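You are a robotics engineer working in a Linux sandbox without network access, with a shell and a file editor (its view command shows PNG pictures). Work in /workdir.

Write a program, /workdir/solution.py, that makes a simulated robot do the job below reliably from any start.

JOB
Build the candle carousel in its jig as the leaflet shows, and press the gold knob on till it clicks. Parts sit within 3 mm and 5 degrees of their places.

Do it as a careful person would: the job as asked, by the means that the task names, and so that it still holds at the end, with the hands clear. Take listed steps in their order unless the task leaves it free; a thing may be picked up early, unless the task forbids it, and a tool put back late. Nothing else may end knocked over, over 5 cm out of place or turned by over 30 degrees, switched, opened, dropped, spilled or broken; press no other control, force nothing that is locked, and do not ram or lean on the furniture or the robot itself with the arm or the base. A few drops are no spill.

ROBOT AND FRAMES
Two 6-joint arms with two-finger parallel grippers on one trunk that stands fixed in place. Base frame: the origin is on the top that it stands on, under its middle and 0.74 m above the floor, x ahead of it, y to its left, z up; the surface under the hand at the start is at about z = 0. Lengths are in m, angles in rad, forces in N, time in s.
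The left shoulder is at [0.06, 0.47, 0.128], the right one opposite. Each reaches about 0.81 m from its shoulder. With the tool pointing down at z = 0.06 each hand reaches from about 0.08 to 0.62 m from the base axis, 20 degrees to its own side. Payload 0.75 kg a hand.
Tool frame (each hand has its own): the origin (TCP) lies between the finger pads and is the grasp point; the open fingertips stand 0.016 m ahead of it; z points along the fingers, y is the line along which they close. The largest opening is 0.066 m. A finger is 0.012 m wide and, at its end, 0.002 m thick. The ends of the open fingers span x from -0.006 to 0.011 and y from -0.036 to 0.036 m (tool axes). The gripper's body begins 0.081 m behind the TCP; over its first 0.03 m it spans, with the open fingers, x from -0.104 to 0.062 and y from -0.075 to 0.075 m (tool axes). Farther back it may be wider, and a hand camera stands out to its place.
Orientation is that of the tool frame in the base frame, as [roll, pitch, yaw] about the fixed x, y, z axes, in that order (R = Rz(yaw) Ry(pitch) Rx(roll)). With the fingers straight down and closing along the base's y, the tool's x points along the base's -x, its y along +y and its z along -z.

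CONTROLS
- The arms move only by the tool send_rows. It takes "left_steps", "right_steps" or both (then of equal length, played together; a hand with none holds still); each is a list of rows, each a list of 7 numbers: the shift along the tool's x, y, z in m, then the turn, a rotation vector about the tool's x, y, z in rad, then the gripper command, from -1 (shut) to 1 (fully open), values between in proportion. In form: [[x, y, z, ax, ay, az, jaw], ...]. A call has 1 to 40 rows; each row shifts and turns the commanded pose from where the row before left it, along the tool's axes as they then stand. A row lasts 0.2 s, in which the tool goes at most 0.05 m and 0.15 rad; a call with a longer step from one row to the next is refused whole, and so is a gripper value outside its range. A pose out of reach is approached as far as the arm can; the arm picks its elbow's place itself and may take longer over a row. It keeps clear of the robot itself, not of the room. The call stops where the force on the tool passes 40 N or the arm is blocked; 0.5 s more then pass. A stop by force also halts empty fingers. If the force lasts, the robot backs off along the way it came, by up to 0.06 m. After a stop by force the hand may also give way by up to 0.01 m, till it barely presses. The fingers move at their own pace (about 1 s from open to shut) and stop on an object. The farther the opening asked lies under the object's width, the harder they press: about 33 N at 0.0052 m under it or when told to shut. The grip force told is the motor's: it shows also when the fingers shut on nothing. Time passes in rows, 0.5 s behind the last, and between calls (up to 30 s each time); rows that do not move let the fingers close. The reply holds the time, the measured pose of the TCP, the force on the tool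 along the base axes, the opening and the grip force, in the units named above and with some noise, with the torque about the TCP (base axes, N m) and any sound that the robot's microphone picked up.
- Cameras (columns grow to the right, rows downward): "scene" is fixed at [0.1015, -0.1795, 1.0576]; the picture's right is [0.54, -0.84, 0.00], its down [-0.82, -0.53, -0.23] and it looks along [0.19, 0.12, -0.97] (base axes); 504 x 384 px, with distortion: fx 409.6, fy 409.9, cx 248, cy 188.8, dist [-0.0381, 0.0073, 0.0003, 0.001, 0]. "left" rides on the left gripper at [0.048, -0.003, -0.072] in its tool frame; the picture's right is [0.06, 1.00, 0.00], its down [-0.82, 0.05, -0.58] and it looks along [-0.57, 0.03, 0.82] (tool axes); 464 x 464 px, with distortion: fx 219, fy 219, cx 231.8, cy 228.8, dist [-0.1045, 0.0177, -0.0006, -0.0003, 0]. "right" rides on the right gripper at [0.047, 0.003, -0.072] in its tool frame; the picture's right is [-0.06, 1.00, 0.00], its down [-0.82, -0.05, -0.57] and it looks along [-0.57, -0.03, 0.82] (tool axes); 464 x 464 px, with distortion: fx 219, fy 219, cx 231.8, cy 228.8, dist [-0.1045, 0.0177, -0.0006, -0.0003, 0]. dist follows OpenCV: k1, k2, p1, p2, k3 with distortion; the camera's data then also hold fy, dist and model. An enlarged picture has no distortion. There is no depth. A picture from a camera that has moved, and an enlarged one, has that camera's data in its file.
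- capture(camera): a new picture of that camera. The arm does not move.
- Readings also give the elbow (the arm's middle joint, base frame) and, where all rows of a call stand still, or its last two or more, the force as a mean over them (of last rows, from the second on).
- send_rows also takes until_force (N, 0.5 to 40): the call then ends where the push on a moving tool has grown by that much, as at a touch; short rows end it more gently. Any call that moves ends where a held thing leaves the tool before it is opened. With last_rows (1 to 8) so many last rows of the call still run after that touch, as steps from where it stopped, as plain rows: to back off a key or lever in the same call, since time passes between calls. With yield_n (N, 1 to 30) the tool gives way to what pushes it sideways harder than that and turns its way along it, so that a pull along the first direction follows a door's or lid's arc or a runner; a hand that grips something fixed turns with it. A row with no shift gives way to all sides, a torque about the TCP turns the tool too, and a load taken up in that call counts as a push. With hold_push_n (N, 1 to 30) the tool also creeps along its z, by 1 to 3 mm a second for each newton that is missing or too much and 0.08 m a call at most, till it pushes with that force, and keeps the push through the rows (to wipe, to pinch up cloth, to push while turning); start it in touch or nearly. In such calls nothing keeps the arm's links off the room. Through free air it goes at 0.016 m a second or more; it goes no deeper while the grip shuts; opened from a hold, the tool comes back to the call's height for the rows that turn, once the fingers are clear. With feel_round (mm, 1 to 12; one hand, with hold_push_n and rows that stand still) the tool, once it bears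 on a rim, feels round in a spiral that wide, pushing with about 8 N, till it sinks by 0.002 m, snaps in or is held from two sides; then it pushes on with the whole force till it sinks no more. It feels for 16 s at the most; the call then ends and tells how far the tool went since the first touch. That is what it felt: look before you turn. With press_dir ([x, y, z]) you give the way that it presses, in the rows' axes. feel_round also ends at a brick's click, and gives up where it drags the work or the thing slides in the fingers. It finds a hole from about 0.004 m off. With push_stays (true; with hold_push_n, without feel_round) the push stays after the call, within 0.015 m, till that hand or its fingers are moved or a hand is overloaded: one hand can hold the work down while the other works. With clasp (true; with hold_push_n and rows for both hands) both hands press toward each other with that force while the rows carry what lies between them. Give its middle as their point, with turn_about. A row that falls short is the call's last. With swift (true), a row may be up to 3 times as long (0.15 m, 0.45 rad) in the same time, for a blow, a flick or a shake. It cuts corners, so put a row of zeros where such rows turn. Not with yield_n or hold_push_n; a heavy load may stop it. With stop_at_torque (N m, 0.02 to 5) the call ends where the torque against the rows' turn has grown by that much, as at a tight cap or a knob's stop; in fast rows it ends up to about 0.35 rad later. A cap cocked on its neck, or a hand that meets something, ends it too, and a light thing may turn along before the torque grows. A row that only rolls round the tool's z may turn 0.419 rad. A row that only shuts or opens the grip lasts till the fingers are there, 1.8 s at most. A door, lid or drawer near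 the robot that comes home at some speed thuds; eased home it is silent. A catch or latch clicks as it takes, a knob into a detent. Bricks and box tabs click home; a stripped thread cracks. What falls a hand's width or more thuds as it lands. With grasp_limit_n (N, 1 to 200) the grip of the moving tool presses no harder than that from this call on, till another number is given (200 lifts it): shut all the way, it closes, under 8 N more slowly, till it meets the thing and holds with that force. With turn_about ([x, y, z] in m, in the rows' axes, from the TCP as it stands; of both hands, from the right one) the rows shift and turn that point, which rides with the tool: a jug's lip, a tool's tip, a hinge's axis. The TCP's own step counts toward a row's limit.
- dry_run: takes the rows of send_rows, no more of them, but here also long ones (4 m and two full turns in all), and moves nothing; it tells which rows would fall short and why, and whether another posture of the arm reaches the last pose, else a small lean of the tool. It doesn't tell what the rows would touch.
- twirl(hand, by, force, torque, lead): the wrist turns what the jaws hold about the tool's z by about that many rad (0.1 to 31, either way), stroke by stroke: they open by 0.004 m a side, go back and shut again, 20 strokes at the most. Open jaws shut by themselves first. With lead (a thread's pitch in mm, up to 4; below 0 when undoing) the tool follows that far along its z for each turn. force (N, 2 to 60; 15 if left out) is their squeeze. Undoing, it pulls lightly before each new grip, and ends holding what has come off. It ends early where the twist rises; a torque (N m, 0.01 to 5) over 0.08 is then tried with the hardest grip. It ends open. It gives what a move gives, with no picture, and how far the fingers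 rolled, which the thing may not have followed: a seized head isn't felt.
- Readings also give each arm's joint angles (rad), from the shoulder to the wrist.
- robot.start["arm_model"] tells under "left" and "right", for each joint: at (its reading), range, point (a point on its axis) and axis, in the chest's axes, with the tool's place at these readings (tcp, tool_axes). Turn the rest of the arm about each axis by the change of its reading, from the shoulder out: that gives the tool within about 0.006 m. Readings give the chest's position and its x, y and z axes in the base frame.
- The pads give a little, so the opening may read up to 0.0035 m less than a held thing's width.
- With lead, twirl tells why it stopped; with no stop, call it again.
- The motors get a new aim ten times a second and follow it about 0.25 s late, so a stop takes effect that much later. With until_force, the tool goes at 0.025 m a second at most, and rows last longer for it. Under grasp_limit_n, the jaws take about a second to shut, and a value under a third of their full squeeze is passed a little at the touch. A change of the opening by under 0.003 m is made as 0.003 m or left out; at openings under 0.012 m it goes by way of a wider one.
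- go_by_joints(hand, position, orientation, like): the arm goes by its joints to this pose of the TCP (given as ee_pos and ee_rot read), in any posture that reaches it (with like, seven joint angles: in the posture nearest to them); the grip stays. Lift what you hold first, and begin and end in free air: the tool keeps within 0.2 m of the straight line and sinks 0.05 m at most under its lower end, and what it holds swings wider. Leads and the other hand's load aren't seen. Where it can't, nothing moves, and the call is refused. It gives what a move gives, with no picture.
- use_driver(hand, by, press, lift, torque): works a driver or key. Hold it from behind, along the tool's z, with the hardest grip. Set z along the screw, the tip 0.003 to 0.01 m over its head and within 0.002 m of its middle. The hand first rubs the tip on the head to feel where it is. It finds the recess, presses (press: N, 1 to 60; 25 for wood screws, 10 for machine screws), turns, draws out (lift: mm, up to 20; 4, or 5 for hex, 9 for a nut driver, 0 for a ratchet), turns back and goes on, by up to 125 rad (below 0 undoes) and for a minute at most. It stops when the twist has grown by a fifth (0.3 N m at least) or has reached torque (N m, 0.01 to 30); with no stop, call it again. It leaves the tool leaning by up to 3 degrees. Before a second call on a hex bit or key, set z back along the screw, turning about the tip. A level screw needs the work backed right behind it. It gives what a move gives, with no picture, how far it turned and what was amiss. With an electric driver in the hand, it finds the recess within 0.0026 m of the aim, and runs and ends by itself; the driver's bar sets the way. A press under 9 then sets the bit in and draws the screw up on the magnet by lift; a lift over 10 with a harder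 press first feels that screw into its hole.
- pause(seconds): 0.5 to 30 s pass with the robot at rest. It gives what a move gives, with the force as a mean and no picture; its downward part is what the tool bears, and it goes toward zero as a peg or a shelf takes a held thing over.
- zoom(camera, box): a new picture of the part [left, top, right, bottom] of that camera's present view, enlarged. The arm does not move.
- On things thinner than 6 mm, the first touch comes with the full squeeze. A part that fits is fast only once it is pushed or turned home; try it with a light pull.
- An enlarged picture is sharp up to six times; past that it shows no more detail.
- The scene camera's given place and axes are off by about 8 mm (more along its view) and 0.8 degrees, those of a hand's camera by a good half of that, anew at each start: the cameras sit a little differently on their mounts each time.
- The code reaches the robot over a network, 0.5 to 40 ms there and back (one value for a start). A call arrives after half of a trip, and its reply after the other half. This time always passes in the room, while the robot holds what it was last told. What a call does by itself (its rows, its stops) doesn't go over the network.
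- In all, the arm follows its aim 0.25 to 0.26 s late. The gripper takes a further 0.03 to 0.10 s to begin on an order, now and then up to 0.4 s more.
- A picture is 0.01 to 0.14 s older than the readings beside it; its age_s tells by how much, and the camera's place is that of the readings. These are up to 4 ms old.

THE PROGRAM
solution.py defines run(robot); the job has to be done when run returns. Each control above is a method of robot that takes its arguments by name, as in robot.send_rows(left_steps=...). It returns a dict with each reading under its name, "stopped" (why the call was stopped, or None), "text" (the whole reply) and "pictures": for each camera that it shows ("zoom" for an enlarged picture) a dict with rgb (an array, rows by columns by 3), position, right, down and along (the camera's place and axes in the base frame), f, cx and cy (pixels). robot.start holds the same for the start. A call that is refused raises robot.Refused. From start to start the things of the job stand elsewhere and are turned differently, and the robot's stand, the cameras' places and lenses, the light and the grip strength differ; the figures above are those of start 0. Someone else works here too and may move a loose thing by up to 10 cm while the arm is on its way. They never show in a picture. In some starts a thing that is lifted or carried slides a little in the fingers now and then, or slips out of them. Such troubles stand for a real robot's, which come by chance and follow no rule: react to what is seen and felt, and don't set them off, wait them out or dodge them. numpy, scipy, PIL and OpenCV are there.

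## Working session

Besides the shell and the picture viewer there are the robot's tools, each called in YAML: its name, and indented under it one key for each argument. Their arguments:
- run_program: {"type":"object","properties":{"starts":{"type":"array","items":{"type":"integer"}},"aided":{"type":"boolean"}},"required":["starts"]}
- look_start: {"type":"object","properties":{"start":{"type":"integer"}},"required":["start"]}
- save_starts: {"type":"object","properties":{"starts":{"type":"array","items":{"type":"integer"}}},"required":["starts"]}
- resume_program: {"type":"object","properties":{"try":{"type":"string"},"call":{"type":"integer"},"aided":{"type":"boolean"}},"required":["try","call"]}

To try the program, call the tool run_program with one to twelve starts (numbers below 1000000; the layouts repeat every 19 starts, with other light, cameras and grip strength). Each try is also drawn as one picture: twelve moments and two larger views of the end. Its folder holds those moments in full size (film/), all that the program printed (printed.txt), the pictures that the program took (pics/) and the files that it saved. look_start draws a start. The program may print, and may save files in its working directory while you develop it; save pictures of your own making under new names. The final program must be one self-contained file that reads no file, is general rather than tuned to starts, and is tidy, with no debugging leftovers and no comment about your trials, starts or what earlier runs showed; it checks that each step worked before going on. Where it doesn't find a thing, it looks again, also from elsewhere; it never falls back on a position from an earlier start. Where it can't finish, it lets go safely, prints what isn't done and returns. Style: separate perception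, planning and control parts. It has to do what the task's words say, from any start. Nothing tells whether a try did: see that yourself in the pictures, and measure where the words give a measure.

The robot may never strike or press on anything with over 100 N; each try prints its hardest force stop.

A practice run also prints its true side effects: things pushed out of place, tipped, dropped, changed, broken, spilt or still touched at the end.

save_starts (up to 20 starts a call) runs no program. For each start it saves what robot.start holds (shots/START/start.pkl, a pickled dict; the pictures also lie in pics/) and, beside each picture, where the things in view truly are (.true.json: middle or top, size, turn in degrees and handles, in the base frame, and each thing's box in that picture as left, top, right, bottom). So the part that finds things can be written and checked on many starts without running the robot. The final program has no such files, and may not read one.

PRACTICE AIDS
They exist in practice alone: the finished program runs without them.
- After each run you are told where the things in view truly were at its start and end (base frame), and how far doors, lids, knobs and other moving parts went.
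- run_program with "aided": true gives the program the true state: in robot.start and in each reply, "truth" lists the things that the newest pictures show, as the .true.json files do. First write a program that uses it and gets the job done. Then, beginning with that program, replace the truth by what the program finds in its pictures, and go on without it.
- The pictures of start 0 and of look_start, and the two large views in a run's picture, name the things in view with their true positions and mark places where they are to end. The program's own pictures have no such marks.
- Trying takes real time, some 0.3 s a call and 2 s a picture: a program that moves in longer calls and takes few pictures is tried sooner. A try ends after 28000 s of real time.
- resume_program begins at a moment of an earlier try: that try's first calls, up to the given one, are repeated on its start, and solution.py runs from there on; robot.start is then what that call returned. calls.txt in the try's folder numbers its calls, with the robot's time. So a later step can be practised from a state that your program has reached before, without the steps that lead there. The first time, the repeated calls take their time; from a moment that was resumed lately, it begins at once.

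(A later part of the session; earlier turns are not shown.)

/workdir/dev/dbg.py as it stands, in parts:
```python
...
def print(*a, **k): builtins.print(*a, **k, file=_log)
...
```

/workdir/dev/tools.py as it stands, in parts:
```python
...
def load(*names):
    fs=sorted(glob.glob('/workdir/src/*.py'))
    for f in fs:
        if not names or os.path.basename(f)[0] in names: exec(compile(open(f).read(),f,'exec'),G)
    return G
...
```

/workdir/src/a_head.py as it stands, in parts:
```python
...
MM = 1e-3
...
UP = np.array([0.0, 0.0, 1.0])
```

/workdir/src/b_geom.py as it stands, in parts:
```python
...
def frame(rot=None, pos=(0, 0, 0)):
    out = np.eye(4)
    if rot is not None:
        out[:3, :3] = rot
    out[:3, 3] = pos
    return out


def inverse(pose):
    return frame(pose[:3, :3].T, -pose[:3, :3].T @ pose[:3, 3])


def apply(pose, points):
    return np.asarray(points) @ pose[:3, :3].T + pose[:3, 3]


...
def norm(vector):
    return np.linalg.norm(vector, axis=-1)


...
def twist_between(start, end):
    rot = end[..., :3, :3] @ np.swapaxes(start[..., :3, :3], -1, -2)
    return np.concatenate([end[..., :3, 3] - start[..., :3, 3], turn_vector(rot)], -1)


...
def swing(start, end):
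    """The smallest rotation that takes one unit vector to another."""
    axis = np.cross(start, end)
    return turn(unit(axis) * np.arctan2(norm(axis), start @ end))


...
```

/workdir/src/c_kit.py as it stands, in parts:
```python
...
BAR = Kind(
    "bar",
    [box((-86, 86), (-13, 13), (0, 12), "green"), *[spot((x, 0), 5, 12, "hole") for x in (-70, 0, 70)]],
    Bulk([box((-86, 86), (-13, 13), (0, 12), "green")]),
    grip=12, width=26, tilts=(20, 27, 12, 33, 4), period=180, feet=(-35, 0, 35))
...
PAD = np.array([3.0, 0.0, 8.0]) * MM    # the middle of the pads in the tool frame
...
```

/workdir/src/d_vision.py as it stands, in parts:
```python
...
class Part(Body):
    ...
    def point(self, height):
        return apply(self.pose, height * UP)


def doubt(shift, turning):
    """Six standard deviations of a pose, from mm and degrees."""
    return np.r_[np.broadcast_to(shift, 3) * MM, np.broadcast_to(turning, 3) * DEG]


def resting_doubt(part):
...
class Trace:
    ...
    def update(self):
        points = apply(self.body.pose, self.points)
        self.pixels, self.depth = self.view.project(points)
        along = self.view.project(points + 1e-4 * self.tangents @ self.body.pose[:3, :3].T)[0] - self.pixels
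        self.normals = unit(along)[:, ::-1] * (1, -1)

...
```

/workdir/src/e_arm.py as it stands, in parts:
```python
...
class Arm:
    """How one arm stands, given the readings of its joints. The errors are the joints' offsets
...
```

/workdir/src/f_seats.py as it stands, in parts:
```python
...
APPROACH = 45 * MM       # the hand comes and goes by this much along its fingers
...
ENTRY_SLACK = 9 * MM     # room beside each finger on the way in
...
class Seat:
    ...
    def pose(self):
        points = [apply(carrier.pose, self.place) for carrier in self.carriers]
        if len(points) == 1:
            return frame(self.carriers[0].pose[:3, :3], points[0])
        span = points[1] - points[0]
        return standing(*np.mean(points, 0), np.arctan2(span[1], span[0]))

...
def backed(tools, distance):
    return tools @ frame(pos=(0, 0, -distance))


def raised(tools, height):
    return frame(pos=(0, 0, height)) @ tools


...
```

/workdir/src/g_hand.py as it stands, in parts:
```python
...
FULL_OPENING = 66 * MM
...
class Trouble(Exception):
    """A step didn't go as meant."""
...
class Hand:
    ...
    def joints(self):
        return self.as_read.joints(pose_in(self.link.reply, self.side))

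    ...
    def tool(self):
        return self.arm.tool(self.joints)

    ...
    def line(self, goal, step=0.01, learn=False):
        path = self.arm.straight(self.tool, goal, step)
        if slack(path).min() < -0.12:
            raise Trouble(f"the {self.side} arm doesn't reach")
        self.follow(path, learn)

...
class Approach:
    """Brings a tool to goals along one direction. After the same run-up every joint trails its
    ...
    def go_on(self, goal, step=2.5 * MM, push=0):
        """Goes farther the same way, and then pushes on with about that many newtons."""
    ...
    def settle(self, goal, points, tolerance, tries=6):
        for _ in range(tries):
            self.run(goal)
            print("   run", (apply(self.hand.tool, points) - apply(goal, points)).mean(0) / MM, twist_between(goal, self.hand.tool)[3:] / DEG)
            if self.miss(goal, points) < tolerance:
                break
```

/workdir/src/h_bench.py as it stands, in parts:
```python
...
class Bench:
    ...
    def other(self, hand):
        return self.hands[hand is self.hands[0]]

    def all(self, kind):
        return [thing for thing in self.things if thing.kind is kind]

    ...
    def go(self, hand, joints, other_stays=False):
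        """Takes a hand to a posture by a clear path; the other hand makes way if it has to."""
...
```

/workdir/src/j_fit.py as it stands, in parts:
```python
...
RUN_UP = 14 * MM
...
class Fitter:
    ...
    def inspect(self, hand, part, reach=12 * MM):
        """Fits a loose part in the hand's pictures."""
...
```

```bash
cd /workdir && cat src/i_scout.py src/j_fit.py src/k_job.py dev/dbg.py dev/x3.py dev/lg.sh dev/build.py
```

```text
class Scout:
    def __init__(self, bench):
        self.bench = bench
# ======================================================================================
# Assembly: taking one part to its seat
# ======================================================================================

IN_HAND = doubt(3, 3)
SEATED = {TURNTABLE: doubt((0.4, 0.4, 0.3), (0.6, 0.6, 5)), PILLAR: doubt((0.5, 0.5, 0.3), 0.6)}
RUN_UP = 14 * MM
SEEN = 0.3    # the least support of a part that counts as seen


class Missing(Trouble):
    """A part isn't where it was thought to be."""

    def __init__(self, part):
        super().__init__(f"the {part.kind.name} isn't where it was")
        self.part = part


class Fitter:
    """Picks parts up and sets them into their seats, checking each move by eye."""

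    def __init__(self, bench):
        self.bench, self.planner = bench, Planner(bench)

    def make(self, move):
        self.pick(move.hand, move.part, move.tool)
        self.place(move.hand, move.seat)

    def inspect(self, hand, part, reach=12 * MM):
        """Fits a loose part in the hand's pictures."""
        bench, kind, lens, before = self.bench, part.kind, hand.lens(), part.pose
        views = [bench.view(hand, lens), bench.view(hand, lens, apply(before, kind.centre), kind.size + reach / 2)]
        part.pose = best_place(views[0], kind, [before], [t for t in bench.things if t is not part], reach)[0]
        doubts = {part: resting_doubt(part)}
        fit(views[:1], bench.things, doubts, (8, 5), expected={part: before})
        fit(views, bench.things, doubts, (6, 4, 3, 2), expected={part: before})
        if part.support < SEEN:
            part.pose = before
            raise Missing(part)

    def pick(self, hand, part, tool):
        """Grips a loose part and lifts it. The first look is from above its top, as it may have been moved."""
        bench, kind, grip = self.bench, part.kind, inverse(part.pose) @ tool
        hand.asked_opening = min(kind.width + 2 * ENTRY_SLACK, FULL_OPENING)
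        rise = max(kind.height + 25 * MM - backed(tool, APPROACH)[2, 3], 25 * MM)
        bench.go(hand, hand.arm.joints(raised(backed(tool, APPROACH), rise)))
        self.inspect(hand, part)
        hand.line(backed(part.pose @ grip, APPROACH))
        approach = Approach(hand, part.pose @ grip, -RUN_UP * tool[:3, 2])
        self.inspect(hand, part, 6 * MM)
        approach.run(backed(part.pose @ grip, 20 * MM))
        self.inspect(hand, part, 4 * MM)
        approach.go_on(part.pose @ grip, 5 * MM)
        if approach.miss(part.pose @ grip, [PAD]) > 1.2 * MM:
            approach.settle(part.pose @ grip, [PAD], 1.2 * MM, 3)
        print("reached", twist_between(part.pose @ grip, hand.tool) / doubt(1, 1))
        if norm(twist_between(part.pose @ grip, hand.tool)[:3]) > 4 * MM:
            raise Trouble(f"the fingers don't get round the {kind.name}")
        hand.relax()
        hand.grip(0.0)
        print("gripped", kind.name, hand.side, hand.opening)
        if not -4.5 * MM < hand.opening - kind.width < 2.5 * MM:
            raise Trouble(f"the grip on the {kind.name} is wrong")
        hand.held, hand.in_hand, part.seat = part, inverse(hand.tool) @ part.pose, None
        hand.line(raised(hand.tool, lift_of(kind)), 8 * MM)
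        self.watch(hand)

    def observe(self, part, hands, seat=None):
        """Fits a part in the hands' pictures; with a seat also its carriers and the cameras' places."""
        bench = self.bench
        lenses = {hand: hand.lens() for hand in hands if hand}
        doubts, anchors = {part: IN_HAND}, []
        expected = {part: part.pose}
        if seat and not isinstance(seat, Spot):
            doubts.update({lens: LENS_DOUBT for lens in lenses.values()})
            expected.update({lens: lens.pose for lens in lenses.values()})
            for carrier in seat.carriers if part.kind is not BAR else [*seat.carriers, *bench.seated(TURNTABLE)]:
                if carrier is not bench.base:
                    doubts[carrier], expected[carrier] = SEATED[carrier.kind], carrier.seat.pose_for(carrier.kind, carrier.pose)
            anchors = [bench.base]
        radius = min(part.kind.radius, 0.03) + 0.02 if part.kind is not BAR else 0.1
        wide = [bench.view(hand, lens) for hand, lens in lenses.items()]
        close = [bench.view(hand, lens, part.point(0.005), radius) for hand, lens in lenses.items()]
        fit(wide, bench.things, doubts, (10, 6, 4), anchors, expected)
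        fit(wide + close, bench.things, doubts, (6, 4, 3, 2), anchors, expected)
        bench.reseat()
        if seat:
            print("watch", apply(inverse(seat.pose), part.point(0)) / MM, "lean", part.pose[:2, 2] / DEG, f"{part.support:.2f}",
                  "sd", np.sqrt(np.diag(part.spread)) / doubt(1, 1), hands[0].link.reply[hands[0].side + "_ft_force"], hands[0].opening)

    def watch(self, hand, seat=None, helper=None):
        """Finds how the held part sits in the fingers."""
        part, tool = hand.held, hand.tool
        part.pose = tool @ hand.in_hand
        self.observe(part, [hand, helper], seat)
        hand.in_hand = inverse(tool) @ part.pose

    def post_helper(self, hand, seat):
        """Puts the other hand where its camera sees the seat's mouth from the side; None if it can't."""
        bench, helper = self.bench, self.bench.other(hand)
        target = apply(seat.pose, seat.gates[-1, 0] * UP)
        own = unit((hand.arm.lens(hand.joints)[:3, 3] - target)[:2])
        points = target + np.array([(0, 0, 3), (8, 0, 8), (-8, 0, 8), (0, 8, 8), (0, -8, 8), (0, 0, 30)]) * MM
        scene = [thing for thing in bench.things if thing not in (hand.held, *seat.carriers)] + hand.bodies()

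        def merit(joints):
            eyes = helper.arm.lens(joints)[:, :3, 3]
            across = np.abs(unit((eyes - target)[:, :2]) @ (own[1], -own[0]))
            return (3 * bench.visibility(points, eyes, scene) + across - 5 * norm(eyes - target)
                    - unit(eyes - target)[:, 2] - 0.15 * norm((joints - helper.joints) * LEVERS))

        helper.asked_opening = FULL_OPENING
        for joints in bench.viewpoints(helper, target, (0.14, 0.36), (8, 45), merit, gap=0.04)[:3]:
            try:
                bench.go(helper, joints, other_stays=True)
                return helper
            except Trouble:
                continue
        return None

    def holding(self, hand, seat, height):
        """The tool pose that holds the part upright at a height over its seat."""
        return seat.pose_for(hand.held.kind, hand.tool @ hand.in_hand, height) @ inverse(hand.in_hand)

    def place(self, hand, seat):
        """Carries the held part to its seat, lowers it in, lets go and checks that it sits."""
        bench, part, kind = self.bench, hand.held, hand.held.kind
        merit, tool = self.planner.placing(self.planner.room(hand, kind, EXIT_SLACK), kind, seat, inverse(hand.in_hand))
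        if merit == -np.inf:
            raise Trouble(f"the {kind.name} can't be seated with this grip")
        bench.go(hand, hand.arm.joints(raised(tool, seat.mouth + HOVER)))
        part.pose = hand.tool @ hand.in_hand
        helper = None if isinstance(seat, Spot) else self.post_helper(hand, seat)
        approach = Approach(hand, self.holding(hand, seat, seat.mouth), RUN_UP * UP)
        approach.run(self.holding(hand, seat, seat.mouth + 12 * MM))
        self.watch(hand, seat, helper)
        for height, play in seat.gates:
            self.pass_gate(hand, seat, helper, approach, height, play)
        self.seat_home(hand, seat, helper, approach)
        hand.relax()
        hand.grip(kind.width + 2 * EXIT_SLACK)
        hand.held = None
        hand.line(backed(hand.tool, APPROACH), 8 * MM)
        self.observe(part, [hand, helper], seat)
        if isinstance(seat, Spot):
            part.pose = seat.pose_for(kind, part.pose)
        elif seat.holds(part) and part.support > SEEN:
            part.seat = seat
        else:
            raise Trouble(f"the {kind.name} doesn't sit right")

    def pass_gate(self, hand, seat, helper, approach, height, play):
        """Lines the part up just above a gate and lowers it through."""
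        part = hand.held
        for attempt in range(8):
            above = self.holding(hand, seat, height + 3 * MM)
            if attempt or height == seat.mouth:
                approach.settle(above, apply(hand.in_hand, part.kind.feet), 0.7 * play)
            else:
                approach.go_on(above)
            self.watch(hand, seat, helper)
            if seat.offset(part)[0] > play * (1 + attempt / 4):
                continue
            if height == 0:
                return
            print("enter", height / MM)
            approach.go_on(self.holding(hand, seat, height - 4 * MM))
            self.watch(hand, seat, helper)
            if seat.offset(part)[1] < height - 1.5 * MM:
                return
        raise Trouble(f"the {part.kind.name} doesn't go in")

    def seat_home(self, hand, seat, helper, approach):
        """Lowers the part the rest of the way; the knob is pressed till it clicks."""
        part = hand.held
        hand.heard = ""
        for force in (2, 5, 9, 14, 19, 24, 28) if part.kind is KNOB else (2, 5, 8):
            approach.go_on(self.holding(hand, seat, 0.0), push=force)
            self.watch(hand, seat, helper)
            print("pushed", force, [line for line in hand.heard.split("\n") if "lick" in line or "ound" in line])
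            if "click" in hand.heard if part.kind is KNOB and not isinstance(seat, Spot) else seat.offset(part)[1] < 1.2 * MM:
                return
        raise Trouble(f"the {part.kind.name} doesn't go home")
# ======================================================================================
# Assembly: the whole job
# ======================================================================================

class Job:
    def __init__(self, robot):
        self.bench = Bench(robot)
        self.scout, self.fitter = Scout(self.bench), Fitter(self.bench)

    def next_step(self):
        """The first kind of part that has empty seats, and those seats; or None."""
        for kind, seats in leaflet_steps(self.bench):
            taken = [part.seat.pose[:3, 3] for part in self.bench.seated(kind)]
            empty = [seat for seat in seats if all(norm(seat.pose[:3, 3] - place) > 0.01 for place in taken)]
            if empty:
                return kind, empty
        return None

    def build(self):
        bench, planner = self.bench, self.fitter.planner
        bench.wake()
        bench.calibrate()
        self.scout.survey()
        to_judge, troubles = [KNOB, FAN, BAR], 0
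        while step := self.next_step():
            try:
                move = planner.move_aside(to_judge.pop(0)) if to_judge else planner.move(bench.loose(step[0]), step[1])
                if move:
                    print("=====", move.part.kind.name, move.hand.side, 180 - lean_of(move.tool) / DEG, type(move.seat).__name__, bench.link.reply["t"])
                    self.fitter.make(move)
            except Missing as missing:
                print("!!!!!", missing)
                self.scout.find_again(missing.part)
        for hand in bench.hands:
            bench.park(hand)
# ---- development hooks
import pickle, time, sys
np.set_printoptions(precision=2, suppress=True, linewidth=200)
_fit, _N, FITS = fit, [0], []
def _overlay(view, traces):
    im = view.rgb.astype(np.uint8)[..., ::-1].copy()
    for t in traces:
        if t.view is view:
            t.update(); ok = t.met() & (t.weight > .1)
            for p, o in zip(t.pixels, ok):
                cv2.circle(im, tuple(int(x) for x in p * 16), 12, (255, 120, 0) if o else (255, 0, 255), -1, cv2.LINE_AA, 4)
    return im
def fit(views, scene, doubts, reaches, anchors=(), expected=None):
    before = {b: b.pose for b in doubts}
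    traces = _fit(views, scene, doubts, reaches, anchors, expected)
    if reaches[-1] <= 2:
        _N[0] += 1
        name = lambda b: b.kind.name if hasattr(b, "kind") else "fingers" if b.solids else "lens"
        print(f"  fit {_N[0]} {sys._getframe(1).f_code.co_name}:", "; ".join(
            f"{name(b)} {b.support:.2f}" + (f" {twist_between((expected or before).get(b, before[b]), b.pose) / doubt(1, 1)}" if b in doubts else "") for b in [*doubts, *anchors]))
        cv2.imwrite(f"fit{_N[0]:03d}.jpg", np.hstack([cv2.resize(_overlay(v, traces), (464, 464)) for v in views]), [1, 88])
        FITS.append(dict(n=_N[0], views=[dict(pic=v.pic, lens=id(v.lens), pose=v.lens.pose, riders=[(r.solids is PALM, len(r.solids), r.solids[0].corners[0, 1], r.pose) for r in v.riders]) for v in views],
                         scene=[(name(b), b.pose, b in doubts, b in anchors) for b in scene]))
    return traces
_vinit = View.__init__
def _vi(self, picture, lens, riders=()):
    _vinit(self, picture, lens, riders); self.pic = picture
View.__init__ = _vi
SENDS=[]
_send=Hand.send
def _s(self,commands,**o):
    q0,c0,t0=self.joints,self.command,self.link.reply["t"]
    try: _send(self,commands,**o)
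    finally: SENDS.append(dict(side=self.side,q0=q0,c0=c0,t0=t0,cmds=np.array(commands),c=self.command,q=self.joints,t=self.link.reply["t"],by=sys._getframe(1).f_code.co_name,held=self.held and self.held.kind.name,learnt=self.learnt.copy(),f=self.link.reply[self.side+"_ft_force"]))
Hand.send=_s
def save():
    pickle.dump(SENDS, open("sends.pkl", "wb"))
    pickle.dump(FITS, open("fits.pkl", "wb"))
NAMES = {"spindle turntable": (TURNTABLE, 30), "snowman figure": (SNOWMAN, 0), "taper candle": (CANDLE, 0), "turned pillar": (PILLAR, 0),
         "bridge bar": (BAR, 0), "fan wheel": (FAN, 0), "spindle knob": (KNOB, 0)}
import builtins
_log = open("log.txt", "w", buffering=1)
def print(*a, **k): builtins.print(*a, **k, file=_log)
def truth_parts(bench, truth):
    for t in truth:
        if t["name"] in NAMES:
            kind, dy = NAMES[t["name"]]
            p = Part(kind, standing(*t["centre"][:2], t["foot_top_z"][0], (t["yaw"] + dy) * DEG))
            p.pose=shifted(p.pose,bench.base.point(0)-(.33,round((bench.base.point(0)[1]-.02)/.05)*.05+.02,0))
            if not any(o.kind is kind and norm(o.point(0) - p.point(0)) < .012 for o in bench.things):
                bench.things.append(p)
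                if kind in (CANDLE, PILLAR): bench.things.append(Part(RACK, standing(*p.pose[:2,3], 0, 90 * DEG)))
    bench.surveyed = True
def truth_of(reply):
    t = reply["truth"]
    return t["things"] if isinstance(t, dict) else t
def _survey(s):
    b=s.bench; n=len(b.things)
    for cam in ("scene","left","right"): truth_parts(b,truth_of(b.link.call("capture",camera=cam)))
    b.things.append(Part(LEAFLET,standing(.67,b.base.pose[1,3])))
def _again(s,part):
    b=s.bench; b.things.remove(part)
    for h in b.hands: b.park(h)
    truth_parts(b,[t for t in truth_of(b.link.call("capture",camera="scene")) if NAMES.get(t["name"],[0])[0] is part.kind])
Scout.survey,Scout.find_again=_survey,_again
def run(robot):
    j=Job(robot)
    try: j.build()
    except Exception as e:
        import traceback; print(traceback.format_exc()[-700:])
    finally: save()
sed -n '/=====/,$p' /workdir/runs/$1/log.txt | grep -v "^  fit" | grep -v "^   run" | sed 's/sd \[[^]]*\]//' | cut -c1-130
import glob,sys
s=''
for f in sorted(glob.glob('/workdir/src/*.py')): s+=open(f).read().rstrip('\n')+'\n\n\n'
for h in sys.argv[1:]: s+=open(f'/workdir/dev/{h}.py').read()+'\n\n'
open('/workdir/solution.py','w').write(s.rstrip('\n')+'\n')
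print(s.count('\n'),'lines')
```

```bash
cd /workdir && cat dev/tools.py dev/sim.py && ls runs/018_start5 | head -80 && tail -40 runs/018_start5/log.txt | cut -c1-200
```

```text
import pickle,sys,os,glob,time,json
G={}
def load(*names):
    fs=sorted(glob.glob('/workdir/src/*.py'))
    for f in fs:
        if not names or os.path.basename(f)[0] in names: exec(compile(open(f).read(),f,'exec'),G)
    return G
import numpy as np,cv2
np.set_printoptions(precision=2,suppress=True,linewidth=200)
def camT(p):
    M=np.eye(4);R=np.c_[p['right'],p['down'],p['along']];u,_,v=np.linalg.svd(R);M[:3,:3]=u@v;M[:3,3]=p['position'];return M
def overlay(view,traces,sc=2,found=True):
    im=cv2.resize(view.rgb.astype(np.uint8)[...,::-1],None,fx=sc,fy=sc,interpolation=cv2.INTER_CUBIC).copy()
    for t in traces:
        if t.view is not view: continue
        t.update()
        ok=(np.abs(t.misses()[0])<1.2)&(t.weight>.1) if hasattr(t,'found') and found else np.ones(len(t.pixels),bool)
        for p,o,pl in zip(t.pixels,ok,t.plain):
            cv2.circle(im,tuple(int(x) for x in ((p+.5)*sc-.5)*16),int(16*max(1,sc*.6)),((255,255,0) if pl else (255,0,0)) if o else (255,0,255),-1,cv2.LINE_AA,4)
    return im
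def mont(ims,cols,out='/workdir/out/m.png'):
    H=max(i.shape[0] for i in ims);W=max(i.shape[1] for i in ims)
    ims=[np.pad(i,((0,H-i.shape[0]),(0,W-i.shape[1]),(0,0))) for i in ims]
    while len(ims)%cols: ims.append(ims[0]*0)
    cv2.imwrite(out,np.vstack([np.hstack(ims[r:r+cols]) for r in range(0,len(ims),cols)]))
def logpics(run):
    return [e for e in pickle.load(open(f'/workdir/runs/{run}/log.pkl','rb')) if e['tag']=='pic']
def runpic(run,n):
    f=glob.glob(f'/workdir/runs/{run}/pics/{n}*.png')[0]
    p={k:(np.array(v) if isinstance(v,list) else v) for k,v in json.load(open(f[:-4]+'.json')).items()}
    p['rgb']=cv2.imread(f)[...,::-1].copy();return p
def adjust(groups,make,P,keys,reaches=(4,3,2,2,2),sig=1.0):
    """groups: list of (views,scene,[bodies using the shape]); refines P[keys] jointly with poses"""
    from scipy.spatial import cKDTree
    g=G
    for reach in reaches:
        A=np.eye(len(keys))/sig**2;b=np.zeros(len(keys))
        sol=make(P); per=[make({**P,k:P[k]+1e-3}) for k in keys]
        for views,scene,bodies in groups:
            for bd in bodies: bd.solids=sol
            trs=g['fit'](views,scene,(reach,))
            free=list({id(v.lens):v.lens for v in views}.values())+list(scene); free=[f for f in free if f.doubt is not None]
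            n=6*len(free); H=np.zeros((n+len(keys),)*2); h=np.zeros(n+len(keys))
            for i,f in enumerate(free): H[6*i:6*i+6,6*i:6*i+6]=np.diag(f.doubt**-2.)
            for t in trs:
                miss,slope,pts=t.misses(); w=t.weight/(1+(miss/(reach/2.5))**2)**2
                J=np.zeros((len(miss),len(h)))
                for f,sg in((t.body,1),(t.view.lens,-1)):
                    if f in free: i=free.index(f);J[:,6*i:6*i+6]=sg*np.c_[slope,np.cross(pts-f.pose[:3,3],slope)]
                if t.body in bodies:
                    eye=g['apply'](g['inverse'](t.body.pose),t.view.eye); sp=5*max(np.linalg.norm(eye),.08)/t.view.focal[0]
                    E=lambda S:np.vstack([s.edges(eye,sp)[0] for s in S if s.traced])
                    p0=E(sol); p0=p0[cKDTree(p0).query(t.points)[1]]
                    for j,S in enumerate(per):
                        p1=E(S); d=p1[cKDTree(p1).query(p0)[1]]-p0; d[np.linalg.norm(d,axis=1)>2e-5]=0
                        J[:,n+j]=((d@t.body.pose[:3,:3].T)*slope).sum(1)/1e-3
                H+=J.T@(J*w[:,None]);h+=J.T@(w*miss)
            K=np.linalg.solve(H[:n,:n],H[:n,n:]).T
            A+=H[n:,n:]-K@H[:n,n:]; b+=h[n:]-K@h[:n]
        d=np.linalg.solve(A,b)
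        for k,x in zip(keys,d): P[k]+=x
    sd=np.sqrt(np.diag(np.linalg.inv(A)))
    print(' '.join(f'{k}={P[k]:.2f}({s:.2f})' for k,s in zip(keys,sd)))
    for views,scene,bodies in groups:
        for bd in bodies: bd.solids=make(P)
COL=[(200,0,0),(0,140,0),(0,0,220),(0,160,200),(180,0,180),(120,120,120),(0,0,0),(200,200,0)]
def plot(series,w=500,h=260,title='',dots=False,lim=None):
    im=np.full((h,w,3),255,np.uint8)
    X=np.concatenate([np.asarray(s[0],float) for s in series]);Y=np.concatenate([np.asarray(s[1],float) for s in series])
    x0,x1,y0,y1=lim or (X.min(),X.max(),Y.min(),Y.max())
    f=lambda x,y:np.c_[35+(np.asarray(x)-x0)/(x1-x0+1e-12)*(w-45),h-18-(np.asarray(y)-y0)/(y1-y0+1e-12)*(h-35)].astype(np.int32)
    for ax,(a,b) in enumerate(((x0,x1),(y0,y1))):
        st=10**np.floor(np.log10((b-a)/3+1e-12)); st*=[1,2,5,10][np.searchsorted([1,2,5,10],(b-a)/9/st)]
        for t in np.arange(np.ceil(a/st),b/st+1e-9)*st:
            p=f([t,t],[y0,y1]) if ax==0 else f([x0,x1],[t,t]); cv2.line(im,tuple(map(int,p[0])),tuple(map(int,p[1])),(225,225,225))
            cv2.putText(im,f'{t:g}',(int(p[0][0])-8,h-4) if ax==0 else (2,int(p[0][1])+4),0,.35,(0,0,0))
    for i,s in enumerate(series):
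        if dots:
            for p in f(*s[:2]): cv2.circle(im,tuple(map(int,p)),2,COL[i%8],-1)
        else: cv2.polylines(im,[f(*s[:2])],False,COL[i%8],1,cv2.LINE_AA)
    cv2.putText(im,title,(40,12),0,.45,(0,0,0)); return im
"""offline kinematic harness: python3 sim.py layouts..."""
from tools import *
import traceback
g=load(); globals().update(g)
LAY=pickle.load(open('/workdir/dev/layouts.pkl','rb'))
YB={0:-.13,11:-.13,18:-.13,4:-.18,15:-.18,7:-.08,13:-.08,2:-.03,6:-.03,12:-.03}
NAMES={"spindle turntable":(TURNTABLE,30),"snowman figure":(SNOWMAN,0),"taper candle":(CANDLE,0),"turned pillar":(PILLAR,0),"bridge bar":(BAR,0),"fan wheel":(FAN,0),"spindle knob":(KNOB,0)}
class Fake:
    class Refused(Exception): pass
    def __init__(s,n):
        s.start=pickle.load(open(f'/workdir/shots/{n}/start.pkl','rb')); s.P={k:pose_in(s.start,k) for k in SHOULDERS}; s.w={k:.066 for k in SHOULDERS}; s.t=0; s.wmin={k:0 for k in SHOULDERS}
    def reply(s):
        r={'stopped':None,'text':'click','t':s.t}
        for k,P in s.P.items(): r.update({k+'_ee_pos':P[:3,3],k+'_ee_rot':Rotation.from_matrix(P[:3,:3]).as_euler('xyz'),k+'_grip_width':s.w[k],k+'_ft_force':[0,0,0]})
        return r
    def send_rows(s,left_steps=(),right_steps=(),**o):
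        for k,rows in(('left',left_steps),('right',right_steps)):
            for r in rows:
                if norm(r[:3])>.05 or norm(r[3:6])>.15: raise s.Refused(f'row {r}')
                s.P[k]=s.P[k]@frame(turn(r[3:6]),r[:3]); s.w[k]=max((r[6]+1)*.033,s.wmin[k]); s.t+=.2
        s.t+=.5; return s.reply()
    def go_by_joints(s,hand,position,orientation,**o):
        s.P[hand]=frame(Rotation.from_euler('xyz',orientation).as_matrix(),position); return s.reply()
Hand.play=lambda s,j,w:np.zeros(np.shape(j))
def setup(n,seed=0):
    rng=np.random.default_rng(seed*100+n); robot=Fake(n); b=Bench(robot); yb=YB.get(n,.02)
    for h in b.hands: h.arm.assume(rng.normal(0,1,18)*Arm.DOUBT*.7)
    b.wake(); b.base=Part(BASE,standing(.33,yb,0,BASE_YAW)); b.things=[b.base]
    for t in LAY[n]:
        if t['name'] in NAMES:
            kind,dy=NAMES[t['name']]; b.things.append(Part(kind,standing(*t['centre'][:2],t['foot_top_z'][0],(t['yaw']+dy)*DEG)))
            if kind in(CANDLE,PILLAR): b.things.append(Part(RACK,standing(*t['centre'][:2],0,90*DEG)))
    if len(b.all(SNOWMAN))<3: b.things.append(Part(SNOWMAN,standing(.14,-.06)))
    lf=[t for t in LAY[n] if 'leaflet' in t['name']]
    b.things.append(Part(LEAFLET,standing(*(lf[0]['centre'][:2] if lf else(.679,yb)),0,0)))
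    if seed:
        for p in b.things:
            if p.kind in(TURNTABLE,SNOWMAN,BAR,FAN,KNOB) and rng.random()<.5:
                for _ in range(50):
                    q=standing(*(p.point(0)[:2]+rng.uniform(-.07,.07,2)),0,yaw_of(p.pose)+rng.normal(0,.3))
                    if q[0,3]>.08 and gaps(Bulk(post(p.kind.radius/MM*.85,0,30)),q[None],Bulk.of([(o.kind.bulk,o.pose) for o in b.things if o is not p]+[(POLE,frame())]+[(TURRET,h.arm.root) for h in b.hands]))[0,0]>.02: p.pose=q; break
    b.surveyed=True
    return robot,b
BASE_YAW=0.
g['print']=lambda *a,**k:None
def _inspect(s,hand,part): return True
def _watch(s,hand,seat=None,helper=None): hand.held.pose=hand.tool@hand.in_hand
Fitter.inspect=_inspect; Fitter.watch=_watch
_r=Room.route; ST=[]
def _route(s,a,b):
    t=time.time(); r=_r(s,a,b); ST.append((time.time()-t,0 if r is None else len(r))); return r
Room.route=_route
def trial(n,seed):
    ST.clear()
    robot,b=setup(n,seed); f=Fitter(b); out=[]; t0=time.time()
    ph=f.post_helper
    def post(hand,seat):
        r=ph(hand,seat)
        if r is None: out.append('nohelp')
        return r
    f.post_helper=post
    try:
        for kind in (KNOB,FAN,BAR):
            m=f.planner.move_aside(kind)
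            if m:
                robot.wmin[m.hand.side]=kind.width-.001; out.append(kind.name[:2]+m.hand.side[0].upper()+'>')
                f.pick(m.hand,m.part,m.tool); f.place(m.hand,m.seat); m.part.pose=m.seat.pose_for(kind,m.part.pose)
        for kind,seats in leaflet_steps(b):
            while seats:
                m=f.planner.move(b.loose(kind),seats); robot.wmin[m.hand.side]=kind.width-.001
                out.append(kind.name[:2]+m.hand.side[0].upper()+('*' if isinstance(m.seat,Spot) else ''))
                f.pick(m.hand,m.part,m.tool); f.place(m.hand,m.seat); m.part.pose=m.seat.pose_for(kind,m.part.pose)
                if m.seat in seats: seats.remove(m.seat)
                if len(out)>40: raise Trouble('loop')
    except Trouble as e: out.append('FAIL '+str(e)+' @'+'/'.join(x.name for x in traceback.extract_tb(e.__traceback__)[1:]))
    out=[o for o in out if len(o)>3]
    print(n,seed,f'{time.time()-t0:.0f}s {robot.t:.0f}s r{np.sum(ST,0)[0]:.0f}/{np.max(ST,0)[0]:.0f}s c{np.mean(ST,0)[1]:.1f}/{np.max(ST,0)[1]:.0f}',' '.join(out),flush=True)
if __name__=='__main__':
    for a in sys.argv[1:]: trial(*map(int,(a+':0').split(':')[:2]))
calls.txt
film
film.png
fit001.jpg
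fit002.jpg
fit003.jpg
fit004.jpg
fit005.jpg
fit006.jpg
fit007.jpg
fit008.jpg
fit009.jpg
fit010.jpg
fit011.jpg
fit012.jpg
fit013.jpg
fit014.jpg
fit015.jpg
fit016.jpg
fit017.jpg
fit018.jpg
fit019.jpg
fit020.jpg
fit021.jpg
fit022.jpg
fit023.jpg
fit024.jpg
fit025.jpg
fit026.jpg
fit027.jpg
fit028.jpg
fit029.jpg
fit030.jpg
fit031.jpg
fit032.jpg
fit033.jpg
fit034.jpg
fit035.jpg
fit036.jpg
fit037.jpg
fit038.jpg
fit039.jpg
fit040.jpg
fit041.jpg
fit042.jpg
fit043.jpg
fit044.jpg
fit045.jpg
fit046.jpg
fit047.jpg
fit048.jpg
fit049.jpg
fit050.jpg
fit051.jpg
fit052.jpg
fit053.jpg
fit054.jpg
fits.pkl
log.txt
pics
printed.txt
sends.pkl
solution.py
reached [-0.7   0.23 -0.85 -0.25  0.08  0.13]
gripped snowman left 0.0192
  fit 46 observe: snowman 0.42 [ 0.45  1.    1.5  -1.28  1.26 -0.01]
  fit 47 observe: snowman 0.56 [-0.1  -1.13 -1.58  1.61 -0.77  0.7 ]; lens 0.73 [ 0.64 -0.87 -0.34  0.11  0.25 -0.02]; lens 0.75 [-0.51  0.21  0.26 -0.25 -0.09 -0.  ]; turntable 0.76 [ 0.18 -0.11  0.4
watch [-0.61 -0.36 16.65] lean [-1.23 -1.78] 0.56 sd [0.06 0.1  0.05 0.14 0.12 2.92] [0.5, -0.5, 2.1] 0.0192
   run [ 0.59  0.52 -0.48] [-0.01  0.01  0.34]
   run [ 0.03 -0.86 -0.17] [-0.15 -0.15 -0.22]
   run [0.23 0.25 0.42] [0.08 0.12 0.07]
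  fit 48 observe: snowman 0.55 [-0.05  0.03 -0.16  0.5  -0.05  0.4 ]; lens 0.71 [ 0.69 -1.25 -0.23  0.23  0.21 -0.14]; lens 0.77 [-0.7   0.49  0.52 -0.34 -0.13 -0.02]; turntable 0.77 [ 0.25 -0.12  0.4
watch [0.31 0.01 9.29] lean [ 0.12 -0.18] 0.55 sd [0.06 0.1  0.04 0.12 0.08 2.98] [0.3, -0.8, 1.6] 0.0192
enter 5.999999999999999
  fit 49 observe: snowman 0.59 [ 0.41  0.49  0.18  0.24 -0.22  0.51]; lens 0.69 [ 0.85 -1.29 -0.26  0.21  0.34 -0.18]; lens 0.77 [-0.71  0.53  0.54 -0.35 -0.12  0.  ]; turntable 0.75 [ 0.16 -0.1   0.4
watch [ 0.84 -0.28  1.59] lean [-0.42 -0.11] 0.59 sd [0.06 0.11 0.04 0.14 0.1  2.97] [-0.1, -0.4, 1.7] 0.0192
  fit 50 observe: snowman 0.59 [ 0.05  0.43  0.05  0.    0.   -0.14]; lens 0.68 [ 0.87 -0.86 -0.16  0.24  0.35 -0.17]; lens 0.77 [-0.47  0.41  0.48 -0.36 -0.14  0.  ]; turntable 0.74 [-0.04 -0.33  0.8
watch [ 0.7  -0.19  0.67] lean [0.22 0.73] 0.59 sd [0.06 0.1  0.04 0.14 0.11 3.  ] [2.2, 0.2, 6.0] 0.0192
pushed 2 []
  fit 51 observe: snowman 0.65 [-0.42 -0.73  0.91  0.97 -0.15  1.87]; lens 0.75 [ 1.25 -1.14 -0.26  0.14  0.32 -0.2 ]; lens 0.75 [-0.3   0.5   0.57 -0.39 -0.1  -0.  ]; turntable 0.74 [-0.06 -0.44  0.5
watch [ 0.24 -0.01  0.74] lean [ 0.06 -0.23] 0.65 sd [0.08 0.11 0.04 0.14 0.11 2.45] [0.1, -0.3, -2.5] 0.0282
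===== snowman right 45.0 Seat 293.0
  fit 52 inspect: snowman 0.60 [ 0.64 -0.04 -0.08  0.09 -0.06 -4.5 ]
  fit 53 inspect: snowman 0.54 [ -0.29   0.05  -0.2   -0.11   0.08 -10.18]
  fit 54 inspect: snowman 0.33 [  1.98   0.93  -0.06   0.17  -0.   -14.05]
   run [ -3.08 -14.22  15.05] [ 1.43 -0.12 -0.14]
   run [ -2.39 -14.44  12.5 ] [ 1.01 -0.45  0.31]
   run [ -4.8  -16.76  -8.27] [-0.53 -0.12  0.36]
reached [ -4.81 -16.7   -8.27  -0.53  -0.12   0.36]
Traceback (most recent call last):
  File "solution.py", line 1888, in run
    try: j.build()
         ~~~~~~~^^
  File "solution.py", line 1811, in build
    self.fitter.make(move)
    ~~~~~~~~~~~~~~~~^^^^^^
  File "solution.py", line 1622, in make
    self.pick(move.hand, move.part, move.tool)
    ~~~~~~~~~^^^^^^^^^^^^^^^^^^^^^^^^^^^^^^^^^
  File "solution.py", line 1654, in pick
    raise Trouble(f"the fingers don't get round the {kind.name}")
<run_path>.Trouble: the fingers don't get round the snowman
```

```bash
cd /workdir/dev && cat > w1.py <<'E'
from tools import *
g=load(); globals().update(g)
for run in ('018_start5','018_start7'):
    S=pickle.load(open(f'/workdir/runs/{run}/sends.pkl','rb'))
    for s in S[-10:]:
        A=Arm(s['side'])
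        print(s['side'],s['by'],f"{s['t0']:.1f} {s['t']:.1f}",'q',s['q'],'q-c',(s['q']-s['c'])*1e3,'f',s['f'],'tcp',A.tool(s['q'])[:3,3]*1e3,'cmd',A.tool(s['c'])[:3,3]*1e3)
E
python3 w1.py; ls /workdir/runs/018_start5/film; cat /workdir/runs/018_start5/printed.txt | tail -5
```

```text
left grip 290.3 291.3 q [-0.72  0.52  1.48 -0.77  1.16  1.79] q-c [ 0.03 17.42 12.22  5.65 -4.35 -1.4 ] f [0.5, -1.3, -0.3] tcp [346.8  50.7  83. ] cmd [348.75  47.68  95.96]
left follow 291.3 293.0 q [-0.66  0.46  1.45 -0.74  1.26  1.77] q-c [-3.71 29.78 20.43  3.04 -5.87 -0.68] f [0.1, -0.3, -2.5] tcp [362.3  75.  118. ] cmd [366.5   73.2  138.95]
left follow 293.0 301.5 q [-0.13 -0.45  1.8  -0.02  1.51 -0.01] q-c [-9.49 12.07  1.66  4.09 -0.79 -1.16] f [2.8, -0.7, 2.0] tcp [329.6 429.3 299.1] cmd [327.85 431.3  302.94]
right follow 301.5 308.7 q [ 1.26  0.76  0.99 -0.33  0.66  0.49] q-c [ 0.01  2.02 25.67  5.62 -7.28  0.53] f [-3.2, -8.0, -0.7] tcp [306.5 164.4 107.4] cmd [308.69 167.81 119.16]
right follow 308.7 310.2 q [ 1.28  0.81  0.98 -0.46  0.66  0.67] q-c [-3.54  5.15 19.7   9.62 -3.76 -3.72] f [-1.9, -6.7, 0.1] tcp [304.  167.   81.6] cmd [304.07 171.12  93.55]
right run 310.2 313.6 q [ 1.31  1.    0.69 -0.54  0.87  0.84] q-c [ 3.62  9.07 14.26  2.65  1.81  2.85] f [-2.9, -10.0, 0.6] tcp [311.6 183.1  61.7] cmd [315.04 185.36  74.3 ]
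right go_on 313.6 316.5 q [ 1.33  1.2   0.29 -0.6   1.15  0.97] q-c [ -1.78 -49.89  94.87  -5.82 -35.51  24.4 ] f [-1.8, -9.2, 2.8] tcp [324.  178.5  58.4] cmd [323.76 179.91  57.37]
right run 316.5 318.6 q [ 1.34  1.23  0.24 -0.6   1.18  0.96] q-c [  2.93 -28.77  41.2    1.5   -8.41  14.38] f [-1.1, -3.7, 3.8] tcp [321.  179.8  61.8] cmd [323.71 179.91  57.39]
right run 318.6 320.9 q [ 1.34  1.21  0.28 -0.6   1.16  0.97] q-c [  1.84 -38.98  46.01  -0.96 -12.74   9.68] f [-1.3, -4.3, 4.1] tcp [321.7 179.5  59.2] cmd [323.38 179.22  49.03]
right run 320.9 323.0 q [ 1.34  1.22  0.32 -0.61  1.14  0.99] q-c [  4.66 -33.66  76.46  -8.61 -26.34  21.83] f [0.3, -1.0, 1.7] tcp [319.2 177.3  38.4] cmd [322.68 178.38  41.92]
right go_on 285.7 288.5 q [ 0.73  0.15  2.05  0.87  0.61 -1.37] q-c [-1.03  2.98  3.28 -1.16  5.12 -1.88] f [-0.6, 0.2, 1.6] tcp [ 327.4 -115.4   84.8] cmd [ 328.94 -114.17   87.38]
right go_on 288.5 292.0 q [ 0.72  0.15  2.07  0.95  0.59 -1.46] q-c [-0.54  3.08 -3.93  3.11  7.5  -3.31] f [0.4, -0.1, 3.0] tcp [ 326.6 -114.3   83.6] cmd [ 327.03 -115.23   83.48]
right go_on 292.0 295.4 q [ 0.7   0.15  2.11  1.13  0.59 -1.64] q-c [-3.33 -2.2  -7.84  1.51  6.02 -0.33] f [-1.0, -2.4, 9.5] tcp [ 327.6 -115.5   84. ] cmd [ 325.5  -116.66   80.27]
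right relax 295.4 297.6 q [ 0.69  0.15  2.11  1.12  0.6  -1.64] q-c [-2.57 15.36  5.43 -5.02  4.24  3.34] f [-0.6, 0.3, 1.1] tcp [ 327.6 -115.6   84.1] cmd [ 329.44 -113.12   92.91]
right grip 297.6 298.5 q [ 0.69  0.15  2.11  1.12  0.6  -1.64] q-c [-1.94 14.65  5.65 -9.15  3.58  6.83] f [-1.5, -0.4, -0.9] tcp [ 327.4 -115.8   84. ] cmd [ 329.44 -113.12   92.91]
right follow 298.5 300.2 q [ 0.63  0.02  2.15  1.02  0.69 -1.56] q-c [  1.57  25.2    1.43   8.12  -5.84 -11.54] f [3.0, 2.5, -1.8] tcp [ 323.2 -146.1  115.5] cmd [ 322.99 -146.77  125.43]
left follow 300.2 308.8 q [-1.51  0.03  2.18  0.58  1.5  -2.38] q-c [  4.16  -0.4   15.17  -0.49 -11.01   8.93] f [0.1, 4.3, -0.4] tcp [183.  255.1 106.8] cmd [182.43 251.61 110.31]
left follow 308.8 310.1 q [-1.51  0.08  2.22  0.6   1.43 -2.43] q-c [ 5.3   2.87 -6.19 -9.86  4.16  7.07] f [0.2, -0.6, 2.6] tcp [183.9 256.5  82.3] cmd [184.27 256.48  82.43]
left run 310.1 313.2 q [-1.42  0.15  2.19  0.56  1.42 -2.5 ] q-c [-4.26  0.8  -0.78 -8.84 -2.37  7.61] f [-0.7, -1.4, 3.5] tcp [198.7 265.   64.6] cmd [201.07 265.78  65.64]
left go_on 313.2 315.6 q [-1.42  0.13  2.31  0.68  1.28 -2.47] q-c [ 6.84 20.77 -3.68 -6.34  0.17 -0.49] f [1.1, -4.3, -0.7] tcp [211.4 277.9  47.6] cmd [211.13 276.13  52.07]
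00_0s.png
01_28s.png
02_49s.png
03_76s.png
04_106s.png
05_125s.png
06_140s.png
07_165s.png
08_205s.png
09_246s.png
10_276s.png
11_323s.png
```

View /workdir/runs/018_start5/film.png

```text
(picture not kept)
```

```bash
cd /workdir && python3 - <<'E'
import re
def sub(f,a,b):
    s=open(f).read(); assert s.count(a)==1,(f,a,s.count(a)); open(f,'w').write(s.replace(a,b))
sub('src/j_fit.py','''        bench, kind, grip = self.bench, part.kind, inverse(part.pose) @ tool
        hand.asked_opening = min(kind.width + 2 * ENTRY_SLACK, FULL_OPENING)
        rise = max(kind.height + 25 * MM - backed(tool, APPROACH)[2, 3], 25 * MM)
        bench.go(hand, hand.arm.joints(raised(backed(tool, APPROACH), rise)))
        self.inspect(hand, part)
        hand.line(backed(part.pose @ grip, APPROACH))
        approach = Approach(hand, part.pose @ grip, -RUN_UP * tool[:3, 2])
        self.inspect(hand, part, 6 * MM)
        approach.run(backed(part.pose @ grip, 20 * MM))
        self.inspect(hand, part, 4 * MM)
        approach.go_on(part.pose @ grip, 5 * MM)
        if approach.miss(part.pose @ grip, [PAD]) > 1.2 * MM:
            approach.settle(part.pose @ grip, [PAD], 1.2 * MM, 3)
        print("reached", twist_between(part.pose @ grip, hand.tool) / doubt(1, 1))
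        if norm(twist_between(part.pose @ grip, hand.tool)[:3]) > 4 * MM:
            raise Trouble(f"the fingers don't get round the {kind.name}")
''','''        bench, kind, planned = self.bench, part.kind, part.pose

        def goal():
            return part.aligned(planned) @ inverse(planned) @ tool

        hand.asked_opening = min(kind.width + 2 * ENTRY_SLACK, FULL_OPENING)
        rise = max(kind.height + 25 * MM - backed(tool, APPROACH)[2, 3], 25 * MM)
        bench.go(hand, hand.arm.joints(raised(backed(tool, APPROACH), rise)))
        self.inspect(hand, part)
        hand.line(backed(goal(), APPROACH))
        approach = Approach(hand, goal(), -RUN_UP * tool[:3, 2])
        self.inspect(hand, part, 6 * MM)
        approach.run(backed(goal(), 20 * MM))
        self.inspect(hand, part, 4 * MM)
        for _ in range(4):
            approach.run(goal())
            miss = np.abs(apply(inverse(goal()) @ hand.tool, PAD) - PAD)
            print("   run", miss / MM)
            if (miss < np.array([1.5, 1.0, 1.5]) * MM).all():
                break
        print("reached", twist_between(goal(), hand.tool) / doubt(1, 1))
        if norm(miss) > 4 * MM:
            raise Trouble(f"the fingers don't get round the {kind.name}")
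''')
sub('src/d_vision.py','''        return apply(self.pose, height * UP)
''','''        return apply(self.pose, height * UP)

    def aligned(self, other):
        """Its pose; a round part's is turned about its axis to be most like the other pose."""
        if self.kind is BAR:
            return self.pose
        return frame(swing(other[:3, 2], self.pose[:3, 2]) @ other[:3, :3], self.pose[:3, 3])
''')
E
python3 dev/build.py dbg x3
```

```text
1906 lines
```

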